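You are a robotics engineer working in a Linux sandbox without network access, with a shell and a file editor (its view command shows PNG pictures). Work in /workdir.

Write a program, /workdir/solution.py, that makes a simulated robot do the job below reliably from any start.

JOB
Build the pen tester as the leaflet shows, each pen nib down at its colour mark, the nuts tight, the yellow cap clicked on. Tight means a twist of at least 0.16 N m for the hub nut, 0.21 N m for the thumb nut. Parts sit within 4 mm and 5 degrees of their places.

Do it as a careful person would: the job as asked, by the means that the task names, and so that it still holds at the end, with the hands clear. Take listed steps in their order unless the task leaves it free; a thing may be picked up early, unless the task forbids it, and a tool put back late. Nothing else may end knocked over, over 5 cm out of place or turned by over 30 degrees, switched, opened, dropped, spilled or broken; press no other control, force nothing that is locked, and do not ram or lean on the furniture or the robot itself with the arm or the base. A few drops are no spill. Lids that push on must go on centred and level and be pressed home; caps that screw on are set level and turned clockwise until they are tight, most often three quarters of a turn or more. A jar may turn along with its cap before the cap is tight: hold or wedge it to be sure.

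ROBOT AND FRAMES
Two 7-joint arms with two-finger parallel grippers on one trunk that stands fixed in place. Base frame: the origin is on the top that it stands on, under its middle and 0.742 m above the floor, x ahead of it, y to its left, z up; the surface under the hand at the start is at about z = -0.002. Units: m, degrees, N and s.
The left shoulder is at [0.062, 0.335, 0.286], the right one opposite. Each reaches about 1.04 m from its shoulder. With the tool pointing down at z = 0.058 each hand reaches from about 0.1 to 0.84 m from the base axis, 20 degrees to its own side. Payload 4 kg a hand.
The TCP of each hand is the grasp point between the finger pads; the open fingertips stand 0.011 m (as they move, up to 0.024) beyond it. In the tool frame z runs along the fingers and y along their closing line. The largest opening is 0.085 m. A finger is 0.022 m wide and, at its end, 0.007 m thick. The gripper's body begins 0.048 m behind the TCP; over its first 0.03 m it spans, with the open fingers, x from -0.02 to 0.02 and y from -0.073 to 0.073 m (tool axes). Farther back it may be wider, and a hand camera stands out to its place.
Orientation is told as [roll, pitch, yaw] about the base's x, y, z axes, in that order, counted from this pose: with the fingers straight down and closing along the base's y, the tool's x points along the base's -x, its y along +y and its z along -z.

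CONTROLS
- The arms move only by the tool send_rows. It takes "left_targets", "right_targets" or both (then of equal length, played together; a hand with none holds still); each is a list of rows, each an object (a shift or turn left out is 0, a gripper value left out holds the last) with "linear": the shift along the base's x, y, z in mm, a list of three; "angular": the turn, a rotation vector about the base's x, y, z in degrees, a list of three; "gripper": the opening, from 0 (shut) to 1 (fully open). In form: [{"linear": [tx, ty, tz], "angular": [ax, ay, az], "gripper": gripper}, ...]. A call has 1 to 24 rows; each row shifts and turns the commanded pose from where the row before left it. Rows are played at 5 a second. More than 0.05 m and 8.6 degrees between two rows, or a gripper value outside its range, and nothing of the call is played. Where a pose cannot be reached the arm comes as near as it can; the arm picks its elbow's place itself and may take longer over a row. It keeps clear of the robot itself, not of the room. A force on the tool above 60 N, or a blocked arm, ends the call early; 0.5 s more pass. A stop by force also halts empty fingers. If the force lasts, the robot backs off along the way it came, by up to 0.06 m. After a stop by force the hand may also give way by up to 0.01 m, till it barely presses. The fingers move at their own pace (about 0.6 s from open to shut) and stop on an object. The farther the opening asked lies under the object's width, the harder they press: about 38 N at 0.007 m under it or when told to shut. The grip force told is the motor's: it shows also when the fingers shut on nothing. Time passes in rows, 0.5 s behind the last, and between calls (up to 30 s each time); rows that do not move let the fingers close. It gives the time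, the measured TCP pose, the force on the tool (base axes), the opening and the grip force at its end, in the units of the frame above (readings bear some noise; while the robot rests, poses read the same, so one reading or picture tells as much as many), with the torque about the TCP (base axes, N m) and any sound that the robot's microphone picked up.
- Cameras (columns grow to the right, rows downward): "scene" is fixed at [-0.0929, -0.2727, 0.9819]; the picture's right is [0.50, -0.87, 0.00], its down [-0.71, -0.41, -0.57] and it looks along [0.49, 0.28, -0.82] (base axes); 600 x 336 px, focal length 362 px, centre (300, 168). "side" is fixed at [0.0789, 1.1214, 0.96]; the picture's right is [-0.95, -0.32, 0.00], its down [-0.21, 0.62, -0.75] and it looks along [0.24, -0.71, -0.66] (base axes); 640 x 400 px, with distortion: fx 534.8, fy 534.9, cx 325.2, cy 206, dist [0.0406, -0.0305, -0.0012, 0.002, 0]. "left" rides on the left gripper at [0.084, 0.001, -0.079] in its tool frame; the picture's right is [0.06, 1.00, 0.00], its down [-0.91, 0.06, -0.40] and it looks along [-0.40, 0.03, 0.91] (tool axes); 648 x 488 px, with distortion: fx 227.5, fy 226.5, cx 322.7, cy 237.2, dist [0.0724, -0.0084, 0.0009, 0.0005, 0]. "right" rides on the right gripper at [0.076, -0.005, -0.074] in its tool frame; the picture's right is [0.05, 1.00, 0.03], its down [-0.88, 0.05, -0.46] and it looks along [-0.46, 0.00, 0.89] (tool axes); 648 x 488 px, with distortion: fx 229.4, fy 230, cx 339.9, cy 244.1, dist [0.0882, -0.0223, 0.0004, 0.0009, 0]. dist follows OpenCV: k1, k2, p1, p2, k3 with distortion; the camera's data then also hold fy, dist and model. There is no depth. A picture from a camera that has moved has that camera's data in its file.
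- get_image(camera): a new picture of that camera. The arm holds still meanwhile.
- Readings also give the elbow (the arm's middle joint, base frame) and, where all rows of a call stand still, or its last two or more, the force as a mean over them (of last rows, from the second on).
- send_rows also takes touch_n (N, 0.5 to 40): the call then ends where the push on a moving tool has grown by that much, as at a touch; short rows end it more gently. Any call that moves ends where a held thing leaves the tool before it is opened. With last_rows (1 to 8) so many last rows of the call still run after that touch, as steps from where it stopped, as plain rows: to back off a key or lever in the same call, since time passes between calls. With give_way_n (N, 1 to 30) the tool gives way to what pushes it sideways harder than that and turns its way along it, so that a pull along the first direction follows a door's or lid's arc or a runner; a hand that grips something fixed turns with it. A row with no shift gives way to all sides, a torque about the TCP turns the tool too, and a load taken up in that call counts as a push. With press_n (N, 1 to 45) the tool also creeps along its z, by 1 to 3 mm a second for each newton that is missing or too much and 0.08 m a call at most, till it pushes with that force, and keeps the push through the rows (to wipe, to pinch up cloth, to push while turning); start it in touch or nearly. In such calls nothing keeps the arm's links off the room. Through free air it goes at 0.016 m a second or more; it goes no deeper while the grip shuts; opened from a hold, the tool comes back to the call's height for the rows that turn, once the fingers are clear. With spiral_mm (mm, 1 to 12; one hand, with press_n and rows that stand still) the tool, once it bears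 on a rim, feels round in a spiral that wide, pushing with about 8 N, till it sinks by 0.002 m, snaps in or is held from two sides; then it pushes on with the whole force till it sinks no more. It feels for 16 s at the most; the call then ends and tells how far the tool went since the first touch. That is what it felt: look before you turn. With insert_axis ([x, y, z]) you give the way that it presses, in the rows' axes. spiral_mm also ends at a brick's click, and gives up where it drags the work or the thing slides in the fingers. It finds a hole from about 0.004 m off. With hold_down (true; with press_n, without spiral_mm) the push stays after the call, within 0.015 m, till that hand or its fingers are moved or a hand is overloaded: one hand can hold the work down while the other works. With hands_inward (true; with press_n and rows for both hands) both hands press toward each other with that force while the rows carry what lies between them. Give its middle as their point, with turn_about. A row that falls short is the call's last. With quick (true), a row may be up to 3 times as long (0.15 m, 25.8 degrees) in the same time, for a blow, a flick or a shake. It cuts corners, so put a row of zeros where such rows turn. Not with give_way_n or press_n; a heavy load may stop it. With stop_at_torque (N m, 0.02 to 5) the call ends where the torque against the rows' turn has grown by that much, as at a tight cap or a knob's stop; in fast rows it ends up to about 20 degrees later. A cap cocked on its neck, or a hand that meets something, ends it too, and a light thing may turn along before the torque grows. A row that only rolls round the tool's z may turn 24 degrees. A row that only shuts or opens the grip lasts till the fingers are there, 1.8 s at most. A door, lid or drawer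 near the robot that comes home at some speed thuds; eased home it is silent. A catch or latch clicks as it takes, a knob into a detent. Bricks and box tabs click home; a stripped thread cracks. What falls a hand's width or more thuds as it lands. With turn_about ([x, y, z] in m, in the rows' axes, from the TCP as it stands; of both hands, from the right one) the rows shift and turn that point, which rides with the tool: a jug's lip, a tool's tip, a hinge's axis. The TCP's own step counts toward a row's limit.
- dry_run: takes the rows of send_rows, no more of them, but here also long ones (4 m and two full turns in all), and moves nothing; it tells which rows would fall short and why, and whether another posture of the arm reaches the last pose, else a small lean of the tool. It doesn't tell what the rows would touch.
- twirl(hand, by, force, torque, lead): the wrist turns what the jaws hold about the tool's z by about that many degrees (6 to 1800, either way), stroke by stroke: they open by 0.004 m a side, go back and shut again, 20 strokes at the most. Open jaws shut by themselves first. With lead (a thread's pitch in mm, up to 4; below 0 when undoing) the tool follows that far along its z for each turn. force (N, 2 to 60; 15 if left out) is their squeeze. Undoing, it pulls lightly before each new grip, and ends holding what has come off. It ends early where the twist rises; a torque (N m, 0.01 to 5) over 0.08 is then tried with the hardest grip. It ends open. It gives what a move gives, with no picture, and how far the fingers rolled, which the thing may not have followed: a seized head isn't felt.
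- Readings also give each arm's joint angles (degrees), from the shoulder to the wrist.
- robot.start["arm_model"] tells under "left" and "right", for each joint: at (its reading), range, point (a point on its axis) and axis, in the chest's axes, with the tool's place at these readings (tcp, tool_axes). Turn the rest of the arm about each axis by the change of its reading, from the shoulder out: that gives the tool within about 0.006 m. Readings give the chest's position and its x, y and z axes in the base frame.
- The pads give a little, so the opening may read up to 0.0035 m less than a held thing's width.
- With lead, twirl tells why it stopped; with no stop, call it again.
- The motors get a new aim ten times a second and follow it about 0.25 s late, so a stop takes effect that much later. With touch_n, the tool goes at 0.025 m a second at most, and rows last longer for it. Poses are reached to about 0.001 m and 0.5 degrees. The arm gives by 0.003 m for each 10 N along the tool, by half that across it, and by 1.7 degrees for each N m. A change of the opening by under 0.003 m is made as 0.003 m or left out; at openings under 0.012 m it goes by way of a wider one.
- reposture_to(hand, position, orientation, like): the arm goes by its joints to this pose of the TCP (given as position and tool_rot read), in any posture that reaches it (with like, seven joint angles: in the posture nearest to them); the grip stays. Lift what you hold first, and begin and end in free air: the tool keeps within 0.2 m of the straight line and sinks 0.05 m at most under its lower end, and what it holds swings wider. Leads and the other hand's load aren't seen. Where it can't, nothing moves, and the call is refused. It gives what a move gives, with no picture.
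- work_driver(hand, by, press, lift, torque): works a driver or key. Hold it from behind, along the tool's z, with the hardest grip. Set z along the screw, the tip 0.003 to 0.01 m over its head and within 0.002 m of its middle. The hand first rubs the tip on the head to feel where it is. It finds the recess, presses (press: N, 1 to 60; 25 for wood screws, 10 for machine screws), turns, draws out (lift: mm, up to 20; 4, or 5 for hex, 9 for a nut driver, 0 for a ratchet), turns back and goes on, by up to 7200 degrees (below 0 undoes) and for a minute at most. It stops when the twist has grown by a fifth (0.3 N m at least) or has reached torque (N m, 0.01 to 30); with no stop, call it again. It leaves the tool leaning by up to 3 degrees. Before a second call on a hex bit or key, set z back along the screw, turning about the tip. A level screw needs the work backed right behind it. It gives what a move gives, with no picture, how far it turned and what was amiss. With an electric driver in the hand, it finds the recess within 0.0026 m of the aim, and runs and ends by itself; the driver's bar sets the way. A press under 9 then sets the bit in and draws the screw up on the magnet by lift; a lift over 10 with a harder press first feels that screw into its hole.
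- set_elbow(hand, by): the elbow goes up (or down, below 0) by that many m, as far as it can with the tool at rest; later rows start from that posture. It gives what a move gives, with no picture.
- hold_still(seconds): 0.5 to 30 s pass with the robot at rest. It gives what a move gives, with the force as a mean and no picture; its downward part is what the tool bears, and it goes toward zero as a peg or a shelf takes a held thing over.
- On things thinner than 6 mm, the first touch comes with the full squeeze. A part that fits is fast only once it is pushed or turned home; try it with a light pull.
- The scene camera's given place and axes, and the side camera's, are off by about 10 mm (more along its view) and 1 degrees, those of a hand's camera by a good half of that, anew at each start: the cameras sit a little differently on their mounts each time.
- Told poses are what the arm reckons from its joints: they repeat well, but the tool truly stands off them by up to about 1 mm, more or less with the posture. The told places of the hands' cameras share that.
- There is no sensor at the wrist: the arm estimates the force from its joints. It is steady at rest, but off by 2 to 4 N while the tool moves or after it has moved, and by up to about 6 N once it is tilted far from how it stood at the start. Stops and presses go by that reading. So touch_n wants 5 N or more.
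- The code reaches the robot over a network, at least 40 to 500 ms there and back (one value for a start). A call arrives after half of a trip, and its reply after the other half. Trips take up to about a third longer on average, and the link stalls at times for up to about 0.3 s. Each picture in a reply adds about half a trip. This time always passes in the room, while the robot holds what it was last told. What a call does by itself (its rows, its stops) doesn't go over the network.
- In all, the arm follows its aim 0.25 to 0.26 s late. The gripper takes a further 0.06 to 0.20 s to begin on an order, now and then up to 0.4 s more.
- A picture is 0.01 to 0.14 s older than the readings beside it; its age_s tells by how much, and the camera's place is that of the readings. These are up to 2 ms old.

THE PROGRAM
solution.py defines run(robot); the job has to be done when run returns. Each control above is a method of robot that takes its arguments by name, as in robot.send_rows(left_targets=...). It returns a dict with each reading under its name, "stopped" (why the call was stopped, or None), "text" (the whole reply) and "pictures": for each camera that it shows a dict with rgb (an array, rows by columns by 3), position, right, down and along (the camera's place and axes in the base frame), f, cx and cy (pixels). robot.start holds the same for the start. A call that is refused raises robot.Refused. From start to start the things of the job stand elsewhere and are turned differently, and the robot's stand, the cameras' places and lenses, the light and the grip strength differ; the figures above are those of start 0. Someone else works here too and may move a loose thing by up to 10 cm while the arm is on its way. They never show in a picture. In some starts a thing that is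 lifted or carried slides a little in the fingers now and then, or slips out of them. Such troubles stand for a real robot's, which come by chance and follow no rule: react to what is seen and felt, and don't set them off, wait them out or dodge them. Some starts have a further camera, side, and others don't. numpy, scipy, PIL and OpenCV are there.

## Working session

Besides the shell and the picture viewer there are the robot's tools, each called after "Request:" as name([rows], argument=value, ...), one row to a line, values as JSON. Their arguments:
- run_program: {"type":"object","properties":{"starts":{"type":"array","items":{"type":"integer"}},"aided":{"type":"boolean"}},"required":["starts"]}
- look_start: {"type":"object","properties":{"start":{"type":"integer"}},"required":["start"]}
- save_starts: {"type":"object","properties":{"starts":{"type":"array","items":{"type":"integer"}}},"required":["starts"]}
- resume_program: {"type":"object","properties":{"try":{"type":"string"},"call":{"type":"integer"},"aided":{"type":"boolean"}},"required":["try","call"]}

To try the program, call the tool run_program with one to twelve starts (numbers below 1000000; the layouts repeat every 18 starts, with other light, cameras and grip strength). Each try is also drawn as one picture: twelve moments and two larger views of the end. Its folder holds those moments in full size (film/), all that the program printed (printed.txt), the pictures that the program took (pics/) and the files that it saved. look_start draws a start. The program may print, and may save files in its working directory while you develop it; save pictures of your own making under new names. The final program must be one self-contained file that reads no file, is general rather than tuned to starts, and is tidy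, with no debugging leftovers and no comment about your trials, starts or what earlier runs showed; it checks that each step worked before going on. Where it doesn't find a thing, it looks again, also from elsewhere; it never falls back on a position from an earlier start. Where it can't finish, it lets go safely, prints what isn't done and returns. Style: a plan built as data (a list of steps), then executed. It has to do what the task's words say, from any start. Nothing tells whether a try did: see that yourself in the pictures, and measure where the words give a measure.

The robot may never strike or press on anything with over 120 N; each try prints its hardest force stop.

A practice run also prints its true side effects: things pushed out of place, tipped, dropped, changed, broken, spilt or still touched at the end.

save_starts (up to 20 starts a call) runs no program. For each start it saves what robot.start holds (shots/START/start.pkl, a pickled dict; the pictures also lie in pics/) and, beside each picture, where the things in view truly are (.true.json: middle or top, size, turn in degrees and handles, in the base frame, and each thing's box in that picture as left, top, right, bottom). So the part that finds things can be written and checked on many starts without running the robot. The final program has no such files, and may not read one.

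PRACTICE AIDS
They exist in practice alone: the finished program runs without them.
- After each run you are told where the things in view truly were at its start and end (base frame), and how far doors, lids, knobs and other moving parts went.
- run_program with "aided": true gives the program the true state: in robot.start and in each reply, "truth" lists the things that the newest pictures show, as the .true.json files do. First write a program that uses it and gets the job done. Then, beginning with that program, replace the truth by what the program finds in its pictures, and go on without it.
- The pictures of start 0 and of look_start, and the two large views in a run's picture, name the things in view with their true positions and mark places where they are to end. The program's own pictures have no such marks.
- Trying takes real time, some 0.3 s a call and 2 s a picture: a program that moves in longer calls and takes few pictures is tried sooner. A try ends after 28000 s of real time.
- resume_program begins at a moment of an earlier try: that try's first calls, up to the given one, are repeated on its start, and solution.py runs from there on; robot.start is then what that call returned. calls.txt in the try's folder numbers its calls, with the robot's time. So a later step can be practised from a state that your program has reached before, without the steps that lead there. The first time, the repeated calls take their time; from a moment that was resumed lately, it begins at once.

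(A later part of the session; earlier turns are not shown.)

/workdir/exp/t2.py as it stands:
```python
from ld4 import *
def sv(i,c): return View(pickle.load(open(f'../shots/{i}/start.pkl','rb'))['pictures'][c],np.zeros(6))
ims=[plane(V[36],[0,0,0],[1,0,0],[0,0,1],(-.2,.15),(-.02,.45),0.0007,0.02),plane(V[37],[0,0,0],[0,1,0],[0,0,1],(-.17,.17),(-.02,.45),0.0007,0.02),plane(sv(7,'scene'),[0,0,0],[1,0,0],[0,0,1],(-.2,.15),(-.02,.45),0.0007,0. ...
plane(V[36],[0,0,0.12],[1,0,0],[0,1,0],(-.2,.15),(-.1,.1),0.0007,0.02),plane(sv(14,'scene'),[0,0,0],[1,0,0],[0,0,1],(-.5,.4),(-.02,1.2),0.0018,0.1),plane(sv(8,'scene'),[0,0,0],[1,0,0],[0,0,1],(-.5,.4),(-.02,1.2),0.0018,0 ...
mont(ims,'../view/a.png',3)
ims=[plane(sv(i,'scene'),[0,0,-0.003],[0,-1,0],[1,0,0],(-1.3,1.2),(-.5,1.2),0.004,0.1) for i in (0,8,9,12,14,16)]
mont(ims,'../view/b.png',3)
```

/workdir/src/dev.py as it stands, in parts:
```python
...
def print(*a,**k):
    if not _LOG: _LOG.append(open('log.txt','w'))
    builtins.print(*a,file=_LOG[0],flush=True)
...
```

```bash
cd /workdir && cat exp/e8.py; cat t.py t2.py tr.py mont.py; tail -n 80 runs/010_start3/log.txt | cut -c1-260
```

```text
Kind = namedtuple("Kind", "body rings grip_depth")
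KINDS = {
    "bearing": Kind(((0.018, 0.012),), (0.018, 0.0061), 0.009),
    "wheel": Kind(((0.020, 0.0265),), (0.0151, 0.0054), 0.018),
    "plate": Kind(((0.016, 0.018), (0.09, 0.024)), (0.0157, 0.0059), 0.015),
    "cap": Kind(((0.009, 0.016),), (0.0078,), 0.012),
    "hub nut": Kind(((0.0162, 0.0135),), (0.016, 0.005), 0.010),
    "pillar": Kind(((0.012, 0.075),), (0.0119, 0.0061), 0.026),
    "bridge": Kind(((0.022, 0.012),), (), 0.010),
    "thumb nut": Kind(((0.015, 0.0135),), (0.0149, 0.005), 0.010),
    "bush": Kind(((0.015, 0.013), (0.011, 0.034)), (0.0146, 0.0099), 0.011),
    "pen": Kind(((0.0078, 0.138),), (0.0079,), 0.026),
    "weight": Kind(((0.014, 0.024),), (0.0131,), 0.018),
}
HOLES = ((-0.125, 0.0059), (-0.078, 0.0119), (-0.040, 0.0119), (0.059, 0.0119), (0.125, 0.0059))
S=1.076; Z=-0.004
class Part:
    def __init__(s,kind,top,yaw=0.):
        s.kind=kind; s.k=KINDS[kind]; s.h=s.k.body[-1][1]*S; s.r=s.k.body[0][0]*S
        s.top=np.array([*top[:2],Z+s.h if len(top)==2 else top[2]]); s.axes=turned(yaw)
    def outline(s,top,axes):
        if s.kind=='bridge': return joined([rectangle(top,axes,0.286*S,0.044*S)]+[circle(top+axes[:,0]*x*S,r*S,axes) for x,r in HOLES])
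        return joined(circle(top,r*S,axes) for r in s.k.rings)
    def solids(s):
        if s.kind=='bridge': return [Solid(s.top-UP*s.h/2,np.array([0.143,0.022,0.006])*S,0,s.axes)]
        o=[];a=0
        for r,b in s.k.body: o.append(Solid(s.top-UP*(a+b)/2*S,(0,0,(b-a)/2*S),r*S)); a=b
        return o
    def balls(s):
        if s.kind=='bridge': return np.array([(x,y,-.006,.007) for x in np.linspace(-.137,.137,15) for y in (-.016,.016)])*S
        if s.kind=='plate': return np.array([(*(heading(a)*.086)[:2],-.021,.004) for a in np.arange(0,360,15.)])*S
        return np.array([(0,0,-z,s.r) for z in np.arange(s.h-s.r,-s.r,-s.r)])
    def fit(s,views,sp,reach=(4,2,1.5,1)):
        f=lambda p,e:s.outline(s.top+p[:3],cv2.Rodrigues(p[3:])[0]@s.axes)
        return fit_outline(views,f,np.zeros(6),sp,reach)
def run(robot):
    arms={h:Arm(robot,h) for h in SIDE}
    arms['left'].camera_fix[:]=[0.0014,0.0042,-0.0117,0.0014,0.004,-0.0038]; arms['right'].camera_fix[:]=[-0.0049,0.0049,-0.0082,-0.0017,0.0014,0.0016]
    B=np.array([0.3272,0.256,Z+0.036*S]); YAW=-92.42; A=turned(YAW)
    at=lambda x,y,z:B+A@np.array([x,y,z])*S
    fixed=stand_solids()+[Solid(at(0,0,-.018),np.array([.15,.1,.018])*S,0,A),Solid((0.4575,0.57,0.027),(.09,.025,.032),0,A),
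        Solid(at(0,0.2+0.083,-.036+.13)+0,(.24,.17,.01),0,A@Rotation.from_euler('x',57,degrees=True).as_matrix())]
    fixed+=[Solid.rod(at(x,y,0),at(x,y,h),.005*S) for x,y,h in((0,0,.048),(-.125,0,.1),(.125,0,.1),(.0862,-.0698,.035))]
    table=Solid((0,0,Z-1),(3,3,1))
    P=Part
    plan=[(P('bearing',(.3909,-.02)),(0,0,.012),.048),(P('wheel',(.3239,.0258)),(.0862,-.0698,.0265),.035),(P('plate',(.2291,.5215)),(0,0,.036),.048),
      (P('cap',(.4765,.1916)),(.0862,-.0698,.0425),.035),(P('hub nut',(.4255,-.2571)),(0,0,.0495),.048),
      (P('pillar',(.288,.064)),(-.125,0,.075),.1),(P('pillar',(.448,.015)),(.125,0,.075),.1),(P('bridge',(.1689,.009),-94.2),(0,0,.087),.1),
      (P('thumb nut',(.2727,-.1495)),(.125,0,.1005),.1),
      (P('bush',(.306,-.228)),(.059,0,.1),.087),(P('bush',(.306,.804)),(-.04,0,.1),.087),(P('bush',(.497,.674)),(-.078,0,.1),.087),
      (P('pen',(.4615,.629,.1497)),(.059,0,.156),.1),(P('pen',(.457,.5112,.1497)),(-.04,0,.156),.1),(P('pen',(.4595,.57,.1497)),(-.078,0,.156),.1),
      (P('weight',(.1635,.2129)),(.059,0,.162),.156),(P('weight',(.055,.6)),(-.04,0,.162),.156)]
    def solids(arm,skip=None,other=True):
        o=fixed+[x for p,_,_ in plan if p is not skip for x in p.solids()]
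        if other:
            b=[a for a in arms.values() if a is not arm][0]; _,e,w,_=posture(b.hand,b.pose)
            o+=[Solid.rod(SHOULDER[b.hand],e,.06),Solid.rod(e,w,.06),Solid.rod(w,backed(b.pose,-.02)[:3],.1)]
        return o
    park={'left':np.array([0.1,0.62,0.33,-95,0.]),'right':np.array([0.1,-0.62,0.33,95,0.])}
    for part,seat,_ in plan[:8]: part.top,part.axes=at(*seat),A
    todo=plan[8:]; fails=0
    while todo:
        item=todo.pop(0); part,seat,entry=item
        print('=====',part.kind,'call',REC.n)
        seat=at(*seat); entry=at(0,0,entry)[2]; w=2*part.r; op=w+0.016
        best=None
        for arm in arms.values():
            yaws=np.arange(0,360,10.) if part.kind!='bridge' else bearing(part.axes[:,0])+np.array([0,180.])
            d=tip_depth(w)-part.k.grip_depth*S
            g=pose_for(part.top,[0,0,d],yaws); sl=posture(arm.hand,g)[3]
            sg=np.minimum(clearance(*arm_balls(arm.hand,g,hand_balls(op)),solids(arm,part,False),.02)*1000,2*sl)+0.01*sl
            p=pose_for(seat,[0,0,d],yaws+(YAW-bearing(part.axes[:,0]))); sl=posture(arm.hand,p)[3]
            sp=np.minimum(clearance(*arm_balls(arm.hand,p,hand_balls(op)),[s for s in solids(arm,part,False) if s.corners()[:,2].max()>seat[2]-part.k.grip_depth*S and np.linalg.norm((s.centre-seat)[:2])>.003],.02)*1000,2*sl)+0.01*sl
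            sc=np.minimum(sg[:,None],sp[None])+0.1*(sg[:,None]+sp[None])-0.002*np.abs(posture(arm.hand,g)[0][:,6,None]-posture(arm.hand,p)[0][None,:,6])
            if part.kind=='bridge': sc-=1000*(1-np.eye(2))
            i,j=np.unravel_index(sc.argmax(),sc.shape)
            if best is None or sc[i,j]>best[0]: best=(sc[i,j],arm,g[i],p[j])
        sc,arm,g,p=best; print('plan',sc,arm.hand,g,p)
        for a in arms.values():
            if a is not arm and np.linalg.norm(a.pose[:3]-park[a.hand][:3])>.01: a.travel(park[a.hand],solids(a))
        try:
            arm.set_opening(op+0.0); arm.travel(backed(g,.05),solids(arm)+[table])
            x,q=part.fit([arm.picture()],[.003,.003,.0001,1e-4,1e-4,.02]); print('pre',x[:3]*1000,np.degrees(x[3:]),q)
            part.top+=x[:3]; part.axes=cv2.Rodrigues(x[3:])[0]@part.axes; g[:3]+=x[:3]
            if part.kind=='bridge': g[3]+=np.degrees(x[5])
            arm.line(g); arm.set_opening(0)
            def inhand(n):
                x,q=part.fit([arm.picture()],[.003,.003,.003,.05,.05,.02]); print(n,'tool',x[:3]@arm.axes*1000,np.degrees(x[3:]@arm.axes),round(q,2)); return x
            x0=inhand('gripped'); print('width',arm.opening,w)
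            t,ax=(part.top-arm.position)@arm.axes,arm.axes.T@part.axes; t[1]=0
            bl=part.balls(); arm.load=np.column_stack([t+bl[:,:3]@ax.T,bl[:,3]])
            arm.line(shifted(g,UP*(.075 if part.kind=='pen' else .03)))
            p=pose_for(seat,t,p[3]); hover=shifted(p,UP*(entry+part.h-seat[2]+.015))
            arm.travel(hover,solids(arm,part)+[table])
            part.top,part.axes=arm.position+arm.axes@t,arm.axes@ax
            inhand('hover')
            print('err',(part.top-seat)*1000)
            arm.line(shifted(p,-UP*.004),step=.005,touch_n=8)
            above=lambda:(arm.position+arm.axes@t-seat)*1000
            print('ABOVE',above())
            if 'nut' in part.kind:
                def turn(by,dz,step,**o):
                    n=math.ceil(abs(by)/step); P=arm.pose+np.linspace(0,1,n+1)[1:,None]*np.array([0,0,dz,by,0]); return arm.play(P,**o)
                arm.pose[4]=0; tw=to_polar(arm.hand,arm.pose)[3]
                arm.set_opening(w+.008); turn(120-tw,0,10)
                for k in range(10):
                    arm.set_opening(w-.003); ok=turn(-240,-.00125*240/360,10,stop_at_torque=.2)
                    if not ok: break
                    arm.set_opening(w+.008); turn(240,0,10)
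                arm.set_opening(w+.008); turn(40,0,10); arm.set_opening(0)
                turn(-24,0,1,stop_at_torque=.35); turn(-24,0,1,stop_at_torque=.35); turn(-24,0,1,stop_at_torque=.5); turn(-24,0,1,stop_at_torque=.7); print('ABOVE',above())
                arm.picture()
            elif part.kind=='cap':
                for f in (15,30,45):
                    r=arm.send([{}]*5,press_n=f); print('ABOVE',above(),list(r))
                    if 'click' in r['text']: break
                arm.resync(); arm.picture()
            elif above()[2]>(6 if part.kind!='weight' else 12):
                arm.picture()
                r=arm.send([{}]*5,press_n=10,spiral_mm=4); print(r['text']); print('ABOVE',above()); arm.resync()
            arm.set_opening(w+.01); arm.line(shifted(arm.pose,UP*.06))
            part.top,part.axes=seat.copy(),A
            x,q=part.fit([arm.picture()],[.0003,.0003,.003,.02,.02,.02]); print('placed',x[:3]*1000,np.degrees(x[3:]),q)
        except Setback as e:
            print('SETBACK',e); 
            fails+=1
            if fails>6: return
            arm.load=np.zeros((0,4)); arm.line(shifted(arm.pose,UP*.1),opening=.085); T=[]
            for c in ('scene','side',arm.hand): robot.get_image(camera=c); T+=REC.truth
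            T=[t for t in T if t['name'].endswith(part.kind) and all(p is part or np.linalg.norm(p.top[:2]-t['centre'][:2])>.006 for p,_,_ in plan)]; print(T[:1])
            if T and T[0]['tilt']<5: part.top=np.array(T[0]['centre'])+UP*part.h/2; part.axes=turned(T[0]['yaw']); todo.insert(0,item)
        arm.load=np.zeros((0,4))
from lib import *
ims=[]
for s in (34,27,35):
    V,B=scene(s); T=things(V); print('==',s,B.level,TRUE[s%18])
    P=np.mean([t['centre'] for t in T if t['name']=='test pen'],0); P[2]=B.level+.05*B.scale
    print((P-B.origin)@B.axes/B.scale)
    for v in sorted([v for v in V if v.shows(P)],key=lambda v:np.linalg.norm(v.eye-P))[:2]:
        ims.append(plane(v,P,B.axes[:,0]*B.scale,B.axes[:,1]*B.scale,(-.13,.13),(-.045,.045),.00035))
mont(ims,'view/m.png',2)
from lib import *
ims=[]
for d in ['011_start19','011_start20','005_start9','005_start17']:
    V=loadlog(d); calibrate(V); P=Grid((0.25, 0), (0.2, 0.45), 0.03).cells(0.0).reshape(-1, 3)
    for v in V: v.balance(P)
    print(d,[(int(v.shows(P).sum()),*v.table_tone.round(2).tolist()) for v in V].__repr__().replace('0000','')[:0])
    print(np.array([(v.shows(P).sum(),*v.table_tone) for v in V]).T.round(2))
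    g=Grid((0.35,0.1),(0.8,1.3),0.006); T=g.tones(V,0)
    for c in (1,2): ims.append(cv2.applyColorMap((T[...,c]*300+160).clip(0,255).astype(np.uint8),cv2.COLORMAP_TURBO).transpose(1,0,2)[::-1,::-1].copy())
mont(ims,'view/m.png',4)
import json,glob,numpy as np
def truth(i):
    seen={}
    for f in sorted(glob.glob(f'shots/{i}/pics/*.true.json')):
        d=json.load(open(f))
        for t in d['things']:
            seen[(t['name'],tuple(t['centre']))]=t
    return [t for k,t in sorted(seen.items())]
if __name__=='__main__':
  import pickle
  for i in range(18):
    T=truth(i); s=pickle.load(open(f'shots/{i}/start.pkl','rb'))
    sc=[t['size'][0] for t in T if t['name']=='pen bridge']
    print('==',i,sc,T[0]['foot_top_z'][0],list(s['pictures']),s['left_position'],s['left_tool_rot'],s['right_position'],s['right_tool_rot'])
    print('   ',s['left_joint angles'],s['right_joint angles'])
    print('   ','; '.join(f"{t['name'].split()[-1]} {t['centre'][0]:.2f},{t['centre'][1]:.2f}"+(f" T{t['tilt']}" if t['tilt']>2 else '')+(f" Y{t['yaw']}" if 'bridge' in t['name'] else '') for t in T))
import sys,cv2,numpy as np
def mont(files,out,cols=3,s=1.0,label=True):
    ims=[cv2.imread(f) if isinstance(f,str) else f for f in files]
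    ims=[cv2.resize(i,None,fx=s,fy=s,interpolation=cv2.INTER_CUBIC if s>1 else cv2.INTER_AREA) for i in ims]
    H=max(i.shape[0] for i in ims);W=max(i.shape[1] for i in ims)
    rows=(len(ims)+cols-1)//cols
    o=np.zeros((H*rows,W*min(cols,len(ims)),3),np.uint8)
    for k,i in enumerate(ims):
        if label and isinstance(files[k],str): cv2.putText(i,files[k].split('/')[-1][:-4],(4,i.shape[0]-6),0,0.5,(0,255,255),1)
        o[k//cols*H:k//cols*H+i.shape[0],k%cols*W:k%cols*W+i.shape[1]]=i
    cv2.imwrite(out,o)
if __name__=='__main__':
    mont(sys.argv[3:],'/workdir/view/m.png',int(sys.argv[1]),float(sys.argv[2]))
placed [ 0.0525 -0.0481 -0.6268] [0.0153 0.0003 0.    ] 0.20778143405914307
===== pen call 104
plan 24.234511545493234 left [  0.4595   0.57     0.1462 110.       0.    ] [ 0.3307  0.3399  0.199  77.58    0.    ]
  #105 t655.1 l 1 [0 0 0] [32.8]  -> [0.3287, 0.2988, 0.258] [0.0, -0.1, 47.5] F[0.8, -1.1, -2.4] M0.12 w0.0323 g0.1 q[-25, -1, -30, 117, 0, 64, 127] 
  #106 t658.4 l 13 [130.  271.2 -62.1]   -> [0.4586, 0.5713, 0.1953] [0.0, 0.1, 110.1] F[1.4, -1.9, 0.7] M0.01 w0.0323 g0.0 q[-37, 28, -9, 92, 5, 61, 97] 
  #107 pic left
pre [-0.179   0.7719 -0.0014] [-0.     -0.      0.0001] 0.4904118776321411
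  #108 t660.4 l 4 [ -0.2   0.8 -50.1]   -> [0.4591, 0.571, 0.1452] [0.1, 0.1, 110.0] F[1.6, -1.0, 0.4] M0.05 w0.0323 g0.0 q[-37, 32, -9, 96, 6, 53, 96] 
  #109 t661.8 l 1 [0 0 0] [0.0]  -> [0.4586, 0.5708, 0.1457] [0.3, 0.1, 110.0] F[0.1, -2.0, 1.4] M0.03 w0.0168 g42.9 q[-37, 32, -9, 96, 6, 53, 96] 
  #110 pic left
gripped tool [-0.8692  0.1993  0.0065] [ 0.7247 -0.256  -0.0001] 0.62
width 0.0168 0.0167856
  #111 t664.2 l 6 [ 0.  0. 75.]   -> [0.459, 0.5712, 0.2211] [0.0, 0.1, 110.0] F[0.3, -1.3, -2.8] M-0.05 w0.0168 g42.7 q[-38, 26, -10, 89, 4, 65, 97] 
  #112 t668.1 l 16 [-128.5 -230.7   80.7]   -> [0.33, 0.3405, 0.3008] [-0.1, -0.1, 77.6] F[1.3, -1.9, -0.7] M-0.04 w0.0168 g42.5 q[-25, -4, -21, 111, -1, 72, 107] 
  #113 pic left
hover tool [-0.7511 -0.4295 -0.4392] [-0.1208 -0.1054  0.0003] 0.43
err [ -0.8122   0.3681 102.2091]
  #114 t673.7 l 22 [   0.     0.  -107.2]  {'touch_n': 8} -> [0.3309, 0.3399, 0.195] [-0.2, -0.1, 77.6] F[0.9, -2.2, 3.8] M0.11 w0.0168 g42.5 q[-23, 5, -22, 125, 2, 50, 102] 
ABOVE [ 0.0809 -0.2304 -3.5909]
  #115 t674.9 l 1 [0 0 0] [26.8]  -> [0.33, 0.341, 0.1938] [-0.2, -0.1, 77.6] F[0.7, -1.7, -0.4] M0.13 w0.0264 g0.1 q[-23, 5, -22, 126, 2, 50, 102] 
  #116 t676.7 l 5 [ 0.  0. 60.]   -> [0.3301, 0.3402, 0.2542] [-0.2, -0.1, 77.6] F[1.5, -0.5, -2.4] M0.05 w0.0264 g0.1 q[-24, -1, -21, 118, 0, 63, 106] 
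  #117 pic left
placed [-0.3154  0.0595 -0.1639] [-0.0209  0.0913 -0.0001] 0.6140836874643961
===== weight call 117
plan 24.470952739935843 right [0.1635 0.2129 0.0261 0.     0.    ] [  0.3245   0.1926   0.2134 -12.42     0.    ]
  #118 t682.7 l 24 [-214.2  276.2   72.3]   -> [0.1158, 0.6165, 0.3262] [0.1, 0.1, -102.4] F[2.8, -1.8, -0.5] M-0.06 w0.0264 g0.1 q[-60, -3, 18, 106, 1, 77, 1] 
  #119 t683.9 l 2 [-16.6   3.7   3.1]   -> [0.0996, 0.6197, 0.3296] [-0.1, 0.1, -95.0] F[3.2, -1.1, -0.5] M0.05 w0.0264 g0.1 q[-62, -3, 20, 105, 1, 78, -4] 
  #120 t685.1 r 1 [0 0 0] [46.1]  -> [0.0998, -0.6198, 0.3302] [0.0, 0.3, 94.8] F[-0.6, 0.2, 0.6] M0.03 w0.0459 g0.0 q[-74, -2, 8, 105, 0, 78, -3] 
  #121 t687.1 r 24 [ 378.1  329.9 -137.8]   -> [0.1038, -0.6348, 0.3355] [0.1, 0.2, 93.6] F[1.0, 0.7, 1.5] M0.13 w0.0459 g0.1 q[-71, -1, 11, 102, 0, 78, -4] ['stops so far: 1', 'stopped in row 6 (right hand): the arm was blocked (hand on something outside); th
SETBACK the arm was stopped on its way
  #122 t689.2 r 7 [  0.   0. 100.] [85.0]  -> [0.1037, -0.6335, 0.4352] [0.2, -2.6, 93.9] F[1.4, 2.1, 1.1] M-0.07 w0.0848 g0.0 q[-70, 1, 12, 82, 0, 100, -4] ['stops so far: 1']
  #123 pic scene
  #124 pic side
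  #125 pic right
[{'name': 'pen weight', 'centre': [0.163, 0.213, 0.009], 'size': [0.03, 0.03, 0.026], 'yaw': 79.0, 'tilt': 0, 'foot_top_z': [-0.004, 0.022]}]
===== weight call 125
plan 24.468850111882208 right [0.163  0.213  0.0262 0.     0.    ] [  0.3245   0.1926   0.2134 -11.42     0.    ]
  #126 t691.8 r 1 [0 0 0] [46.1]  -> [0.1037, -0.6336, 0.435] [0.2, -2.6, 93.9] F[2.1, -0.4, -0.2] M0.02 w0.0459 g0.0 q[-70, 1, 12, 82, 0, 99, -4] ['stops so far: 1']
  #127 t693.6 r 24 [ 375.5  328.2 -189.6]   -> [0.1045, -0.6272, 0.4446] [0.1, -3.5, 92.7] F[0.8, -0.8, 4.0] M0.01 w0.0459 g0.0 q[-68, 1, 14, 81, 0, 102, -5] ['stops so far: 2', 'stopped in row 5 (right hand): the arm was blocked (hand on something outside); t
SETBACK the arm was stopped on its way
  #128 t695.7 r 7 [  0.   0. 100.] [85.0]  -> [0.1044, -0.6266, 0.5074] [0.3, -6.8, 93.5] F[2.2, -0.6, -0.5] M0.05 w0.0848 g0.0 q[-81, 6, 1, 64, 0, 117, -4] ['stops so far: 2']
  #129 pic scene
  #130 pic side
  #131 pic right
[{'name': 'pen weight', 'centre': [0.163, 0.213, 0.009], 'size': [0.03, 0.03, 0.026], 'yaw': 79.0, 'tilt': 0, 'foot_top_z': [-0.004, 0.022]}]
===== weight call 131
plan 24.468850111882208 right [0.163  0.213  0.0262 0.     0.    ] [  0.3245   0.1926   0.2134 -11.42     0.    ]
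  #132 t698.3 r 1 [0 0 0] [46.1]  -> [0.1043, -0.6265, 0.5073] [0.3, -6.9, 93.5] F[2.1, -1.4, -0.8] M-0.02 w0.0459 g0.0 q[-81, 6, 1, 64, 0, 117, -4] ['stops so far: 2']
  #133 t700.2 r 24 [ 374.9  321.2 -227.6]   -> [0.1061, -0.6242, 0.5095] [0.1, -7.2, 92.5] F[0.2, -0.8, -0.2] M0.05 w0.0459 g0.1 q[-81, 6, 1, 63, -1, 118, -6] ['stops so far: 3, the hardest at 78 N', 'stopped in row 5 (right hand): the force on the tool passed
SETBACK the arm was stopped on its way
  #134 t701.7 r 7 [  0.   0. 100.] [85.0]  -> [0.1061, -0.6242, 0.5097] [0.1, -7.2, 92.5] F[0.8, 0.7, -0.2] M-0.04 w0.0848 g0.1 q[-81, 6, 1, 63, -1, 118, -6] ['stops so far: 3, the hardest at 78 N']
  #135 pic scene
  #136 pic side
  #137 pic right
[{'name': 'pen weight', 'centre': [0.163, 0.213, 0.009], 'size': [0.03, 0.03, 0.026], 'yaw': 79.0, 'tilt': 0, 'foot_top_z': [-0.004, 0.022]}]
===== weight call 137
plan 24.468850111882208 right [0.163  0.213  0.0262 0.     0.    ] [  0.3245   0.1926   0.2134 -11.42     0.    ]
  #138 t704.3 r 1 [0 0 0] [46.1]  -> [0.1061, -0.6242, 0.5097] [0.1, -7.2, 92.5] F[0.7, 0.7, -0.1] M-0.05 w0.0459 g0.0 q[-81, 6, 1, 63, -1, 118, -6] ['stops so far: 3, the hardest at 78 N']
  #139 t706.1 r 24 [ 373.1  320.1 -228.8]   -> [0.1078, -0.6247, 0.511] [0.4, -6.8, 91.3] F[0.4, -0.3, 0.3] M0.08 w0.0459 g0.0 q[-89, 6, -9, 63, 0, 118, -8] ['stops so far: 4, the hardest at 90 N', 'stopped in row 5 (right hand): the force on the tool passed i
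SETBACK the arm was stopped on its way
  #140 t707.1 r 7 [  0.   0. 100.] [85.0]  -> [0.108, -0.6247, 0.511] [0.4, -6.8, 91.4] F[1.7, -0.4, -1.0] M0.1 w0.0848 g0.1 q[-89, 6, -9, 63, 0, 118, -8] ['stops so far: 4, the hardest at 90 N']
  #141 pic scene
  #142 pic side
  #143 pic right
[{'name': 'pen weight', 'centre': [0.163, 0.213, 0.009], 'size': [0.03, 0.03, 0.026], 'yaw': 79.0, 'tilt': 0, 'foot_top_z': [-0.004, 0.022]}]
===== weight call 143
plan 24.468850111882208 right [0.163  0.213  0.0262 0.     0.    ] [  0.3245   0.1926   0.2134 -11.42     0.    ]
  #144 t709.7 r 1 [0 0 0] [46.1]  -> [0.108, -0.6247, 0.511] [0.4, -6.8, 91.4] F[1.7, -0.4, -0.9] M0.1 w0.0459 g0.0 q[-89, 6, -9, 63, 0, 118, -8] ['stops so far: 4, the hardest at 90 N']
  #145 t711.6 r 24 [ 371.1  321.8 -229.5]   -> [0.1091, -0.6252, 0.5128] [0.7, -6.4, 89.9] F[0.2, 0.4, 0.9] M0.05 w0.0459 g0.0 q[-92, 6, -14, 62, 1, 118, -11] ['stops so far: 5, the hardest at 90 N', 'stopped in row 5 (right hand): the force on the tool passed
SETBACK the arm was stopped on its way
  #146 t713.1 r 7 [  0.   0. 100.] [85.0]  -> [0.1093, -0.6251, 0.5129] [0.7, -6.4, 89.9] F[0.9, -1.3, -0.3] M0.18 w0.0848 g0.0 q[-92, 6, -14, 62, 1, 118, -11] ['stops so far: 5, the hardest at 90 N']
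  #147 pic scene
  #148 pic side
  #149 pic right
[{'name': 'pen weight', 'centre': [0.163, 0.213, 0.009], 'size': [0.03, 0.03, 0.026], 'yaw': 79.0, 'tilt': 0, 'foot_top_z': [-0.004, 0.022]}]
===== weight call 149
plan 24.468850111882208 right [0.163  0.213  0.0262 0.     0.    ] [  0.3245   0.1926   0.2134 -11.42     0.    ]
  #150 t715.9 r 1 [0 0 0] [46.1]  -> [0.1093, -0.6251, 0.5129] [0.7, -6.4, 89.9] F[1.0, -1.3, -0.3] M0.18 w0.0459 g0.0 q[-92, 6, -14, 62, 1, 118, -11] ['stops so far: 5, the hardest at 90 N']
  #151 t717.8 r 24 [ 369.8  323.  -230.5]   -> [0.1105, -0.627, 0.5141] [0.5, -6.3, 88.6] F[1.6, -0.1, -1.4] M0.11 w0.0459 g0.1 q[-92, 6, -13, 62, 1, 118, -12] ['stops so far: 6, the hardest at 90 N', 'stopped in row 5 (right hand): the force on the tool passe
SETBACK the arm was stopped on its way
```

View /workdir/runs/010_start3/film.png

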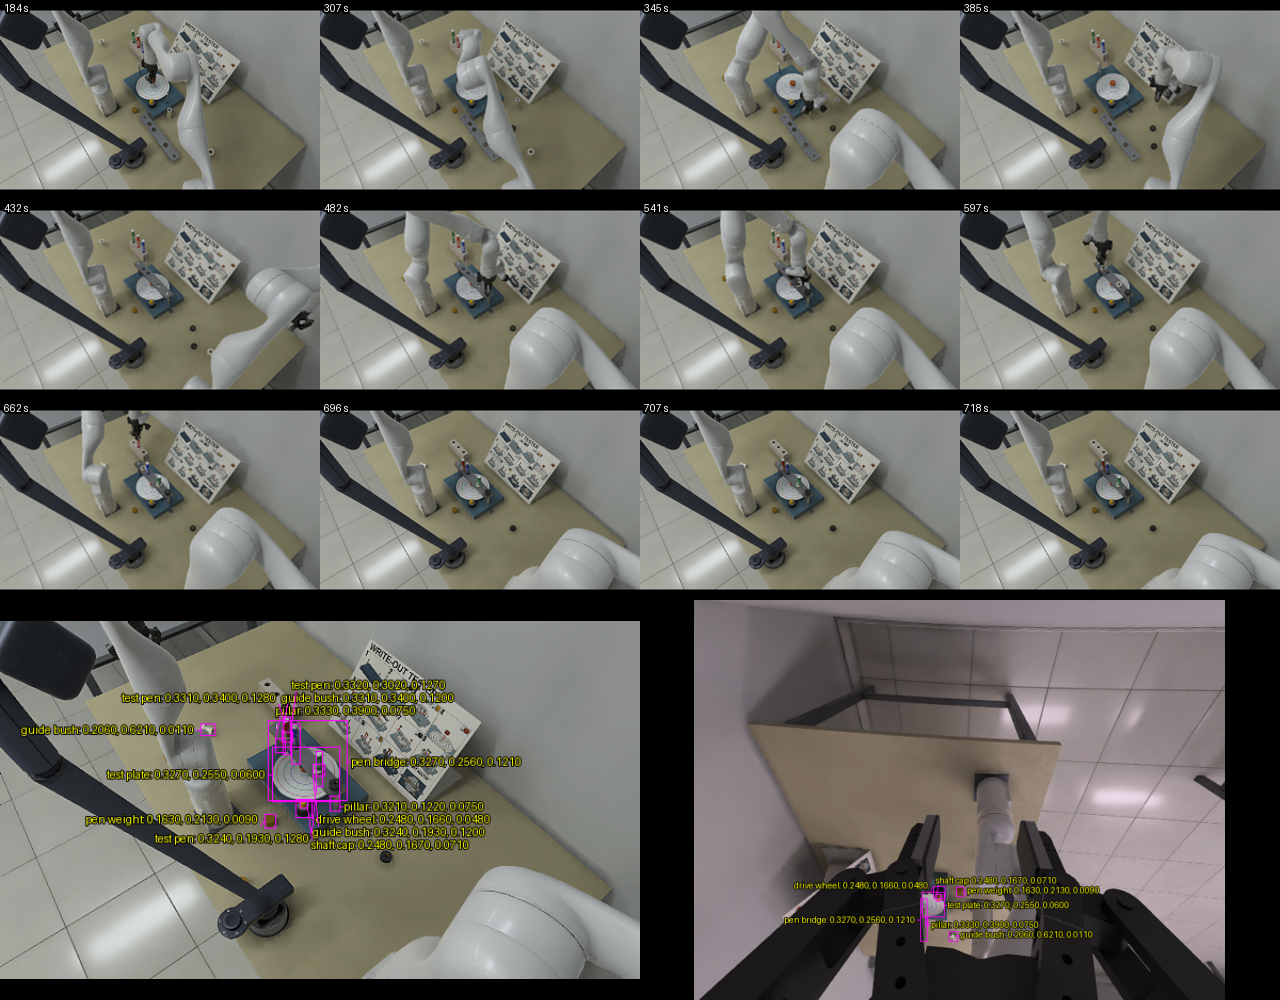

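```bash
cd /workdir && grep -h -A0 "spiral" runs/0*/log.txt | cut -c1-420; python3 - <<'E'
import pickle,glob
for f in sorted(glob.glob('runs/00[6-9]*/log.pkl')+glob.glob('runs/010*/log.pkl')):
    for n,k,r in pickle.load(open(f,'rb')):
        if isinstance(r,dict) and ('spiral_mm' in k or r.get('heard')): print(f,{a:b for a,b in r.items() if not a.startswith(('left','right','chest','text','pictures','truth'))})
E
sed -n 1,60p runs/010_start3/log.txt | cut -c1-215 | sed 's/ F\[/ [/' | awk 'NR<16 || NR>36'
```

```text
  #32 t79.6 r 5 [0 0 0]  {'press_n': 10, 'spiral_mm': 4} -> [0.2486, 0.1658, 0.0652] [0.4, 0.1, -32.9] F[0.8, 0.4, -0.3] M0.09 w0.0419 g42.3 q[66, 45, -5, 88, 5, 48, 74] ['the right tool went since the first touch: [0.0, -0.0009, 0.0001]', 'stopped in row 5 (right hand): it sank and bears again, or is held from two sides; the commanded pose is now the measured one']
--
  #43 t540.8 l 5 [0 0 0]  {'press_n': 10, 'spiral_mm': 4} -> [0.3247, 0.1941, 0.1516] [-1.1, -0.3, 37.8] F[2.2, -2.7, 0.8] M0.02 w0.0317 g42.2 q[26, 12, -1, 127, 0, 40, 115] ['the left tool went since the first touch: [-0.0005, 0.0018, 0.0005]', 'stopped in row 5 (left hand): it sank and bears again, or is held from two sides; the commanded pose is now the measured one']
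runs/008_start3/log.pkl {'stopped': 'stopped in row 5 (right hand): it sank and bears again, or is held from two sides; the commanded pose is now the measured one', 't': 79.6, 'the right tool went since the first touch': [0.0, -0.0009, 0.0001], 'stopped in row 5 (right hand)': 'it sank and bears again, or is held from two sides; the commanded pose is now the measured one'}
runs/008_start3/log.pkl {'stopped': None, 't': 153.7, 'heard': 'snap'}
runs/010_start3/log.pkl {'stopped': 'stopped in row 5 (left hand): it sank and bears again, or is held from two sides; the commanded pose is now the measured one', 't': 540.8, 'the left tool went since the first touch': [-0.0005, 0.0018, 0.0005], 'stopped in row 5 (left hand)': 'it sank and bears again, or is held from two sides; the commanded pose is now the measured one'}
runs/010_start3/log.pkl {'stopped': 'stopped in row 12 (left hand): the held thing left the tool; the commanded pose is now the measured one', 't': 564.5, 'heard': 'thud', 'stopped in row 12 (left hand)': 'the held thing left the tool; the commanded pose is now the measured one'}
===== thumb nut call 0
plan 24.307445015360837 left [ 0.2727 -0.1495  0.0233  0.      0.    ] [ 0.3215  0.1216  0.1556 27.58    0.    ]
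  #1 t432.1 r 24 [ 211.  -618.    62.1]   -> [0.5385, -0.3623, 0.2605] [-0.1, 0.0, -173.5] [0.1, 0.1, -0.6] M-0.03 w0.0581 g0.0 q[9, 26, 20, 83, -9, 73, 18] 
  #2 t437.7 r 24 [-404.5 -266.3   64.7]   -> [0.1338, -0.6277, 0.3253] [-0.1, 0.3, 102.2] [0.2, 0.0, -0.3] M0.03 w0.0581 g0.1 q[-27, -2, 49, 104, 1, 76, -3] 
  #3 t439.1 r 3 [-33.7   8.1   5.4]   -> [0.1, -0.6193, 0.3305] [0.0, 0.3, 95.3] [0.8, -0.5, -0.3] M0.15 w0.0581 g0.1 q[-29, -6, 50, 106, 4, 78, -7] 
  #4 t442.4 r reposture_to    -> [0.0999, -0.6197, 0.3301] [0.0, 0.3, 94.8] [-0.4, 0.0, 0.8] M-0.01 w0.0581 g0.1 q[-74, -2, 8, 105, 0, 78, -3] 
  #5 t443.6 l 1 [0 0 0] [48.3]  -> [0.1005, 0.6199, 0.3302] [-0.2, 0.0, -95.0] [-0.1, -1.7, 0.3] M0.06 w0.0488 g0.1 q[-69, -2, 13, 104, 1, 78, -4] 
  #6 t449.9 l 24 [ 384.9 -313.1 -147.8]   -> [0.4851, 0.3072, 0.1825] [0.0, 0.1, 112.8] [-0.4, 0.9, 0.5] M-0.03 w0.0488 g0.1 q[-18, 27, -30, 101, 16, 57, 50] 
  #7 t454.3 l 18 [-212.7 -456.3 -109.2]   -> [0.2716, -0.1488, 0.0737] [-0.1, -0.2, 0.0] [2.1, -1.3, 0.4] M-0.04 w0.0488 g0.0 q[40, 54, -48, 87, 44, 59, 80] 
  #8 t457.4 l reposture_to    -> [0.2731, -0.1492, 0.0738] [0.2, 0.1, 0.0] [0.8, -0.6, -2.3] M0.0 w0.0488 g0.1 q[64, 44, -3, 88, 2, 49, 112] 
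  #9 pic left
pre [-0.269  -0.8523  0.0041] [-0.     -0.     -0.0002] 0.3662385940551758
  #10 t459.4 l 4 [ -0.3  -0.9 -50. ]   -> [0.2716, -0.1499, 0.0231] [0.3, 0.1, 0.0] [0.7, -0.6, 1.1] M-0.02 w0.0488 g0.1 q[64, 48, -3, 89, 3, 43, 111] 
  #11 t460.6 l 1 [0 0 0] [0.0]  -> [0.2717, -0.1498, 0.0234] [0.2, 0.1, 0.0] [0.8, -0.3, 0.9] M-0.02 w0.0323 g43.1 q[64, 48, -3, 89, 3, 43, 111] 
  #12 pic left
  #28 pic left
  #29 t512.0 l 1 [0 0 0] [42.3]  -> [0.3212, 0.1211, 0.1615] [-0.1, 0.6, 84.0] [1.1, -0.9, -0.2] M0.09 w0.0419 g0.0 q[49, 15, 14, 120, -6, 45, 64] 
  #30 t513.6 l 4 [ 0.  0. 60.]   -> [0.3214, 0.1209, 0.2216] [-0.1, 0.6, 84.0] [-0.3, -0.5, -2.1] M-0.05 w0.0419 g0.1 q[50, 9, 13, 114, -3, 57, 61] 
  #31 pic left
placed [0.0425 0.0183 3.8697] [0.3851 0.1444 0.    ] 0.37203097343444824
===== bush call 31
plan 24.23065045527631 left [ 0.306  -0.228   0.0442  0.      0.    ] [ 0.3245  0.1926  0.154  37.58    0.    ]
  #32 t515.2 l 1 [0 0 0] [48.3]  -> [0.3215, 0.1209, 0.2217] [-0.1, 0.6, 84.0] [-0.5, -0.6, -1.9] M-0.06 w0.0479 g0.1 q[50, 9, 13, 114, -3, 57, 61] 
  #33 t519.0 l 15 [ -15.6 -349.  -127.4]   -> [0.3059, -0.2288, 0.0942] [0.0, -0.1, 0.0] [1.3, 0.7, -0.2] M-0.04 w0.0479 g0.1 q[62, 52, -8, 65, 7, 63, 109] 
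  #34 pic left
pre [ 1.2051 -0.3286 -0.0018] [0.     0.     0.0001] 0.4434661070505778
  #35 t520.9 l 4 [  1.2  -0.3 -50. ]   -> [0.307, -0.2287, 0.0441] [-0.1, -0.1, 0.1] [0.7, -0.3, -0.5] M0.05 w0.0479 g0.0 q[62, 56, -8, 67, 8, 57, 109] 
  #36 t522.3 l 1 [0 0 0] [0.0]  -> [0.3075, -0.2287, 0.0449] [-0.1, -0.2, 0.1] [0.1, -0.8, 1.8] M-0.05 w0.0317 g42.7 q[62, 56, -8, 67, 8, 57, 109] 
  #37 pic left
gripped tool [-0.1188 -0.2109  0.0447] [ 0.2094  0.2989 -0.0012] 0.42
width 0.0317 0.03228
  #38 t524.0 l 2 [ 0.  0. 30.]   -> [0.3071, -0.228, 0.0742] [0.0, -0.1, 0.1] [1.4, -0.3, -2.4] M0.1 w0.0317 g42.6 q[63, 53, -7, 66, 7, 60, 110] 
  #39 t529.2 l 21 [ 17.6 421.1 118. ]   -> [0.3243, 0.1926, 0.1918] [0.0, -0.3, 37.4] [2.1, -0.8, -1.2] M0.26 w0.0317 g43.2 q[27, 8, 0, 122, 0, 50, 115] 
  #40 pic left
hover tool [ 0.1397 -0.1266  0.0474] [ 0.2328  0.511  -0.0014] 0.43
err [-0.4361 -0.1383 37.1464]
  #41 t531.7 l 9 [  0.    0.  -41.5]  {'touch_n': 8} -> [0.3251, 0.193, 0.1741] [0.0, -0.3, 37.4] [1.1, -1.5, -0.9] M-0.14 w0.0317 g42.9 q[27, 10, 0, 124, 0, 46, 115] ["stopped in row 6 (left hand): the force on th
ABOVE [ 0.3639  0.2617 19.4464]
  #42 pic left
```

```bash
cd /workdir && sed -n 20,36p runs/010_start3/log.txt | cut -c1-250 | sed 's/ q\[[^]]*\]//'; grep -n -A16 "===== cap" runs/008_start3/log.txt | tail -n 4 | cut -c1-200;  grep -B3 -A3 "snap" runs/008_start3/log.txt | cut -c1-220| sed 's/ q\[[^]]*\]//'
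```

```text
  #15 pic left
hover tool [-1.6428  0.1119  0.8504] [-0.3062  2.9306  0.0074] 0.36
err [ 0.2969  0.479  28.8635]
  #16 t468.9 l 7 [  0.   0. -33.]  {'touch_n': 8} -> [0.3211, 0.1211, 0.1618] [0.1, -0.3, 27.5] F[1.0, -0.9, 2.4] M0.02 w0.0323 g42.8 ["stopped in row 7 (left hand): the force on the tool changed by as much as was asked
ABOVE [ 0.2969 -0.121   6.0635]
  #17 t470.1 l 1 [0 0 0] [40.3]  -> [0.3211, 0.1211, 0.1617] [0.0, 0.2, 27.5] F[0.9, -0.6, 1.5] M0.03 w0.0413 g0.0 
  #18 t475.7 l 24 [0. 0. 0.]   -> [0.321, 0.122, 0.162] [-0.2, 0.2, -98.5] F[0.3, -0.6, -0.6] M0.03 w0.0413 g0.1 
  #19 t476.9 l 1 [0 0 0] [29.3]  -> [0.3213, 0.1216, 0.1621] [-0.2, 0.3, -98.5] F[0.6, -0.6, -0.6] M-0.03 w0.032 g16.5 
  #20 t482.3 l 24 [ 0.   0.  -0.8]  {'stop_at_torque': 0.2} -> [0.3216, 0.121, 0.1616] [-0.1, 0.6, 139.8] F[2.1, -2.9, -0.1] M0.05 w0.032 g16.5 ['stopped in row 14 (left hand): the torque grew by the amount asked; the c
  #21 t483.5 l 1 [0 0 0] [40.3]  -> [0.3216, 0.121, 0.1616] [-0.1, 0.6, 139.7] F[1.6, -2.2, -0.3] M0.05 w0.0413 g0.1 
  #22 t485.1 l 4 [0. 0. 0.]   -> [0.3214, 0.1207, 0.1618] [0.0, 0.6, -180.0] F[0.6, -1.2, 0.0] M0.06 w0.0413 g0.0 
  #23 t486.4 l 1 [0 0 0] [0.0]  -> [0.3215, 0.1212, 0.1619] [-0.1, 0.6, 179.9] F[0.7, 0.5, 1.0] M0.05 w0.032 g42.9 
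  #24 t492.8 l 24 [0. 0. 0.]  {'stop_at_torque': 0.35} -> [0.3214, 0.1212, 0.1618] [-0.1, 0.6, 156.0] F[0.9, -0.2, -1.2] M0.09 w0.032 g42.8 
  #25 t498.4 l 24 [0. 0. 0.]  {'stop_at_torque': 0.35} -> [0.3214, 0.1211, 0.1618] [-0.1, 0.6, 131.8] F[2.4, -0.9, -0.8] M-0.09 w0.032 g43.0 
  #26 t504.8 l 24 [0. 0. 0.]  {'stop_at_torque': 0.5} -> [0.3213, 0.1211, 0.1617] [-0.1, 0.6, 107.9] F[1.5, -1.2, -0.5] M0.11 w0.032 g42.4 
  #27 t510.4 l 24 [0. 0. 0.]  {'stop_at_torque': 0.7} -> [0.3212, 0.1211, 0.1616] [-0.1, 0.6, 84.0] F[1.1, -0.9, 0.0] M0.11 w0.032 g43.1 
ABOVE [-0.2338  0.093   5.8522]
117-gripped tool [-1.9421 -0.0788  1.77  ] [0.4494 0.736  0.0007] 0.77
118-width 0.0191 0.019368
119-  #62 t143.8 r 2 [ 0.  0. 30.]   -> [0.4755, 0.1914, 0.0548] [0.0, 0.0, 160.1] F[1.1, 0.2, -0.4] M-0.06 w0.0191 g42.6 q[51, 63, 0, 49, 0, 69, -71] 
120-  #63 t149.5 r 24 [-227.1  -25.6   61.3]   -> [0.2489, 0.1669, 0.116] [-0.3, -0.2, 177.5] F[1.9, 0.7, -0.9] M0.02 w0.0191 g42.9 q[66, 41, -6, 84, 4, 55, -75] 
err [ 0.4118  0.467  24.2468]
  #65 t151.9 r 6 [  0.    0.  -28.1]  {'touch_n': 8} -> [0.2478, 0.1668, 0.0985] [-0.2, -0.2, 177.5] F[0.3, -0.3, 0.1] M-0.01 w0.0191 g42.5 ["stopped in row 6 (right hand): the force on the 
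ABOVE [-0.6891  0.3473  6.7467]
  #66 t153.7 r 5 [0 0 0]  {'press_n': 15} -> [0.2474, 0.1668, 0.0909] [-0.1, 0.0, 177.8] F[-3.2, -5.7, 14.1] M0.2 w0.0191 g42.6 ['heard: snap']
ABOVE [-1.0507  0.3248 -0.8541] ['stopped', 'text', 't', 'left_position', 'left_tool_rot', 'left_wrist_force', 'left_mean force', 'left_moment', 'left_grip_width', 'left_finger_force', 'left_joint angles', 'left_elbow', 
  #67 t155.5 r 5 [0 0 0]  {'press_n': 30} -> [0.2482, 0.1668, 0.086] [-0.1, 0.0, 177.9] F[-2.4, -8.6, 25.2] M0.17 w0.0191 g42.6 
ABOVE [-0.2508  0.3245 -5.7541] ['stopped', 'text', 't', 'left_position', 'left_tool_rot', 'left_wrist_force', 'left_mean force', 'left_moment', 'left_grip_width', 'left_finger_force', 'left_joint angles', 'left_elbow', 
```

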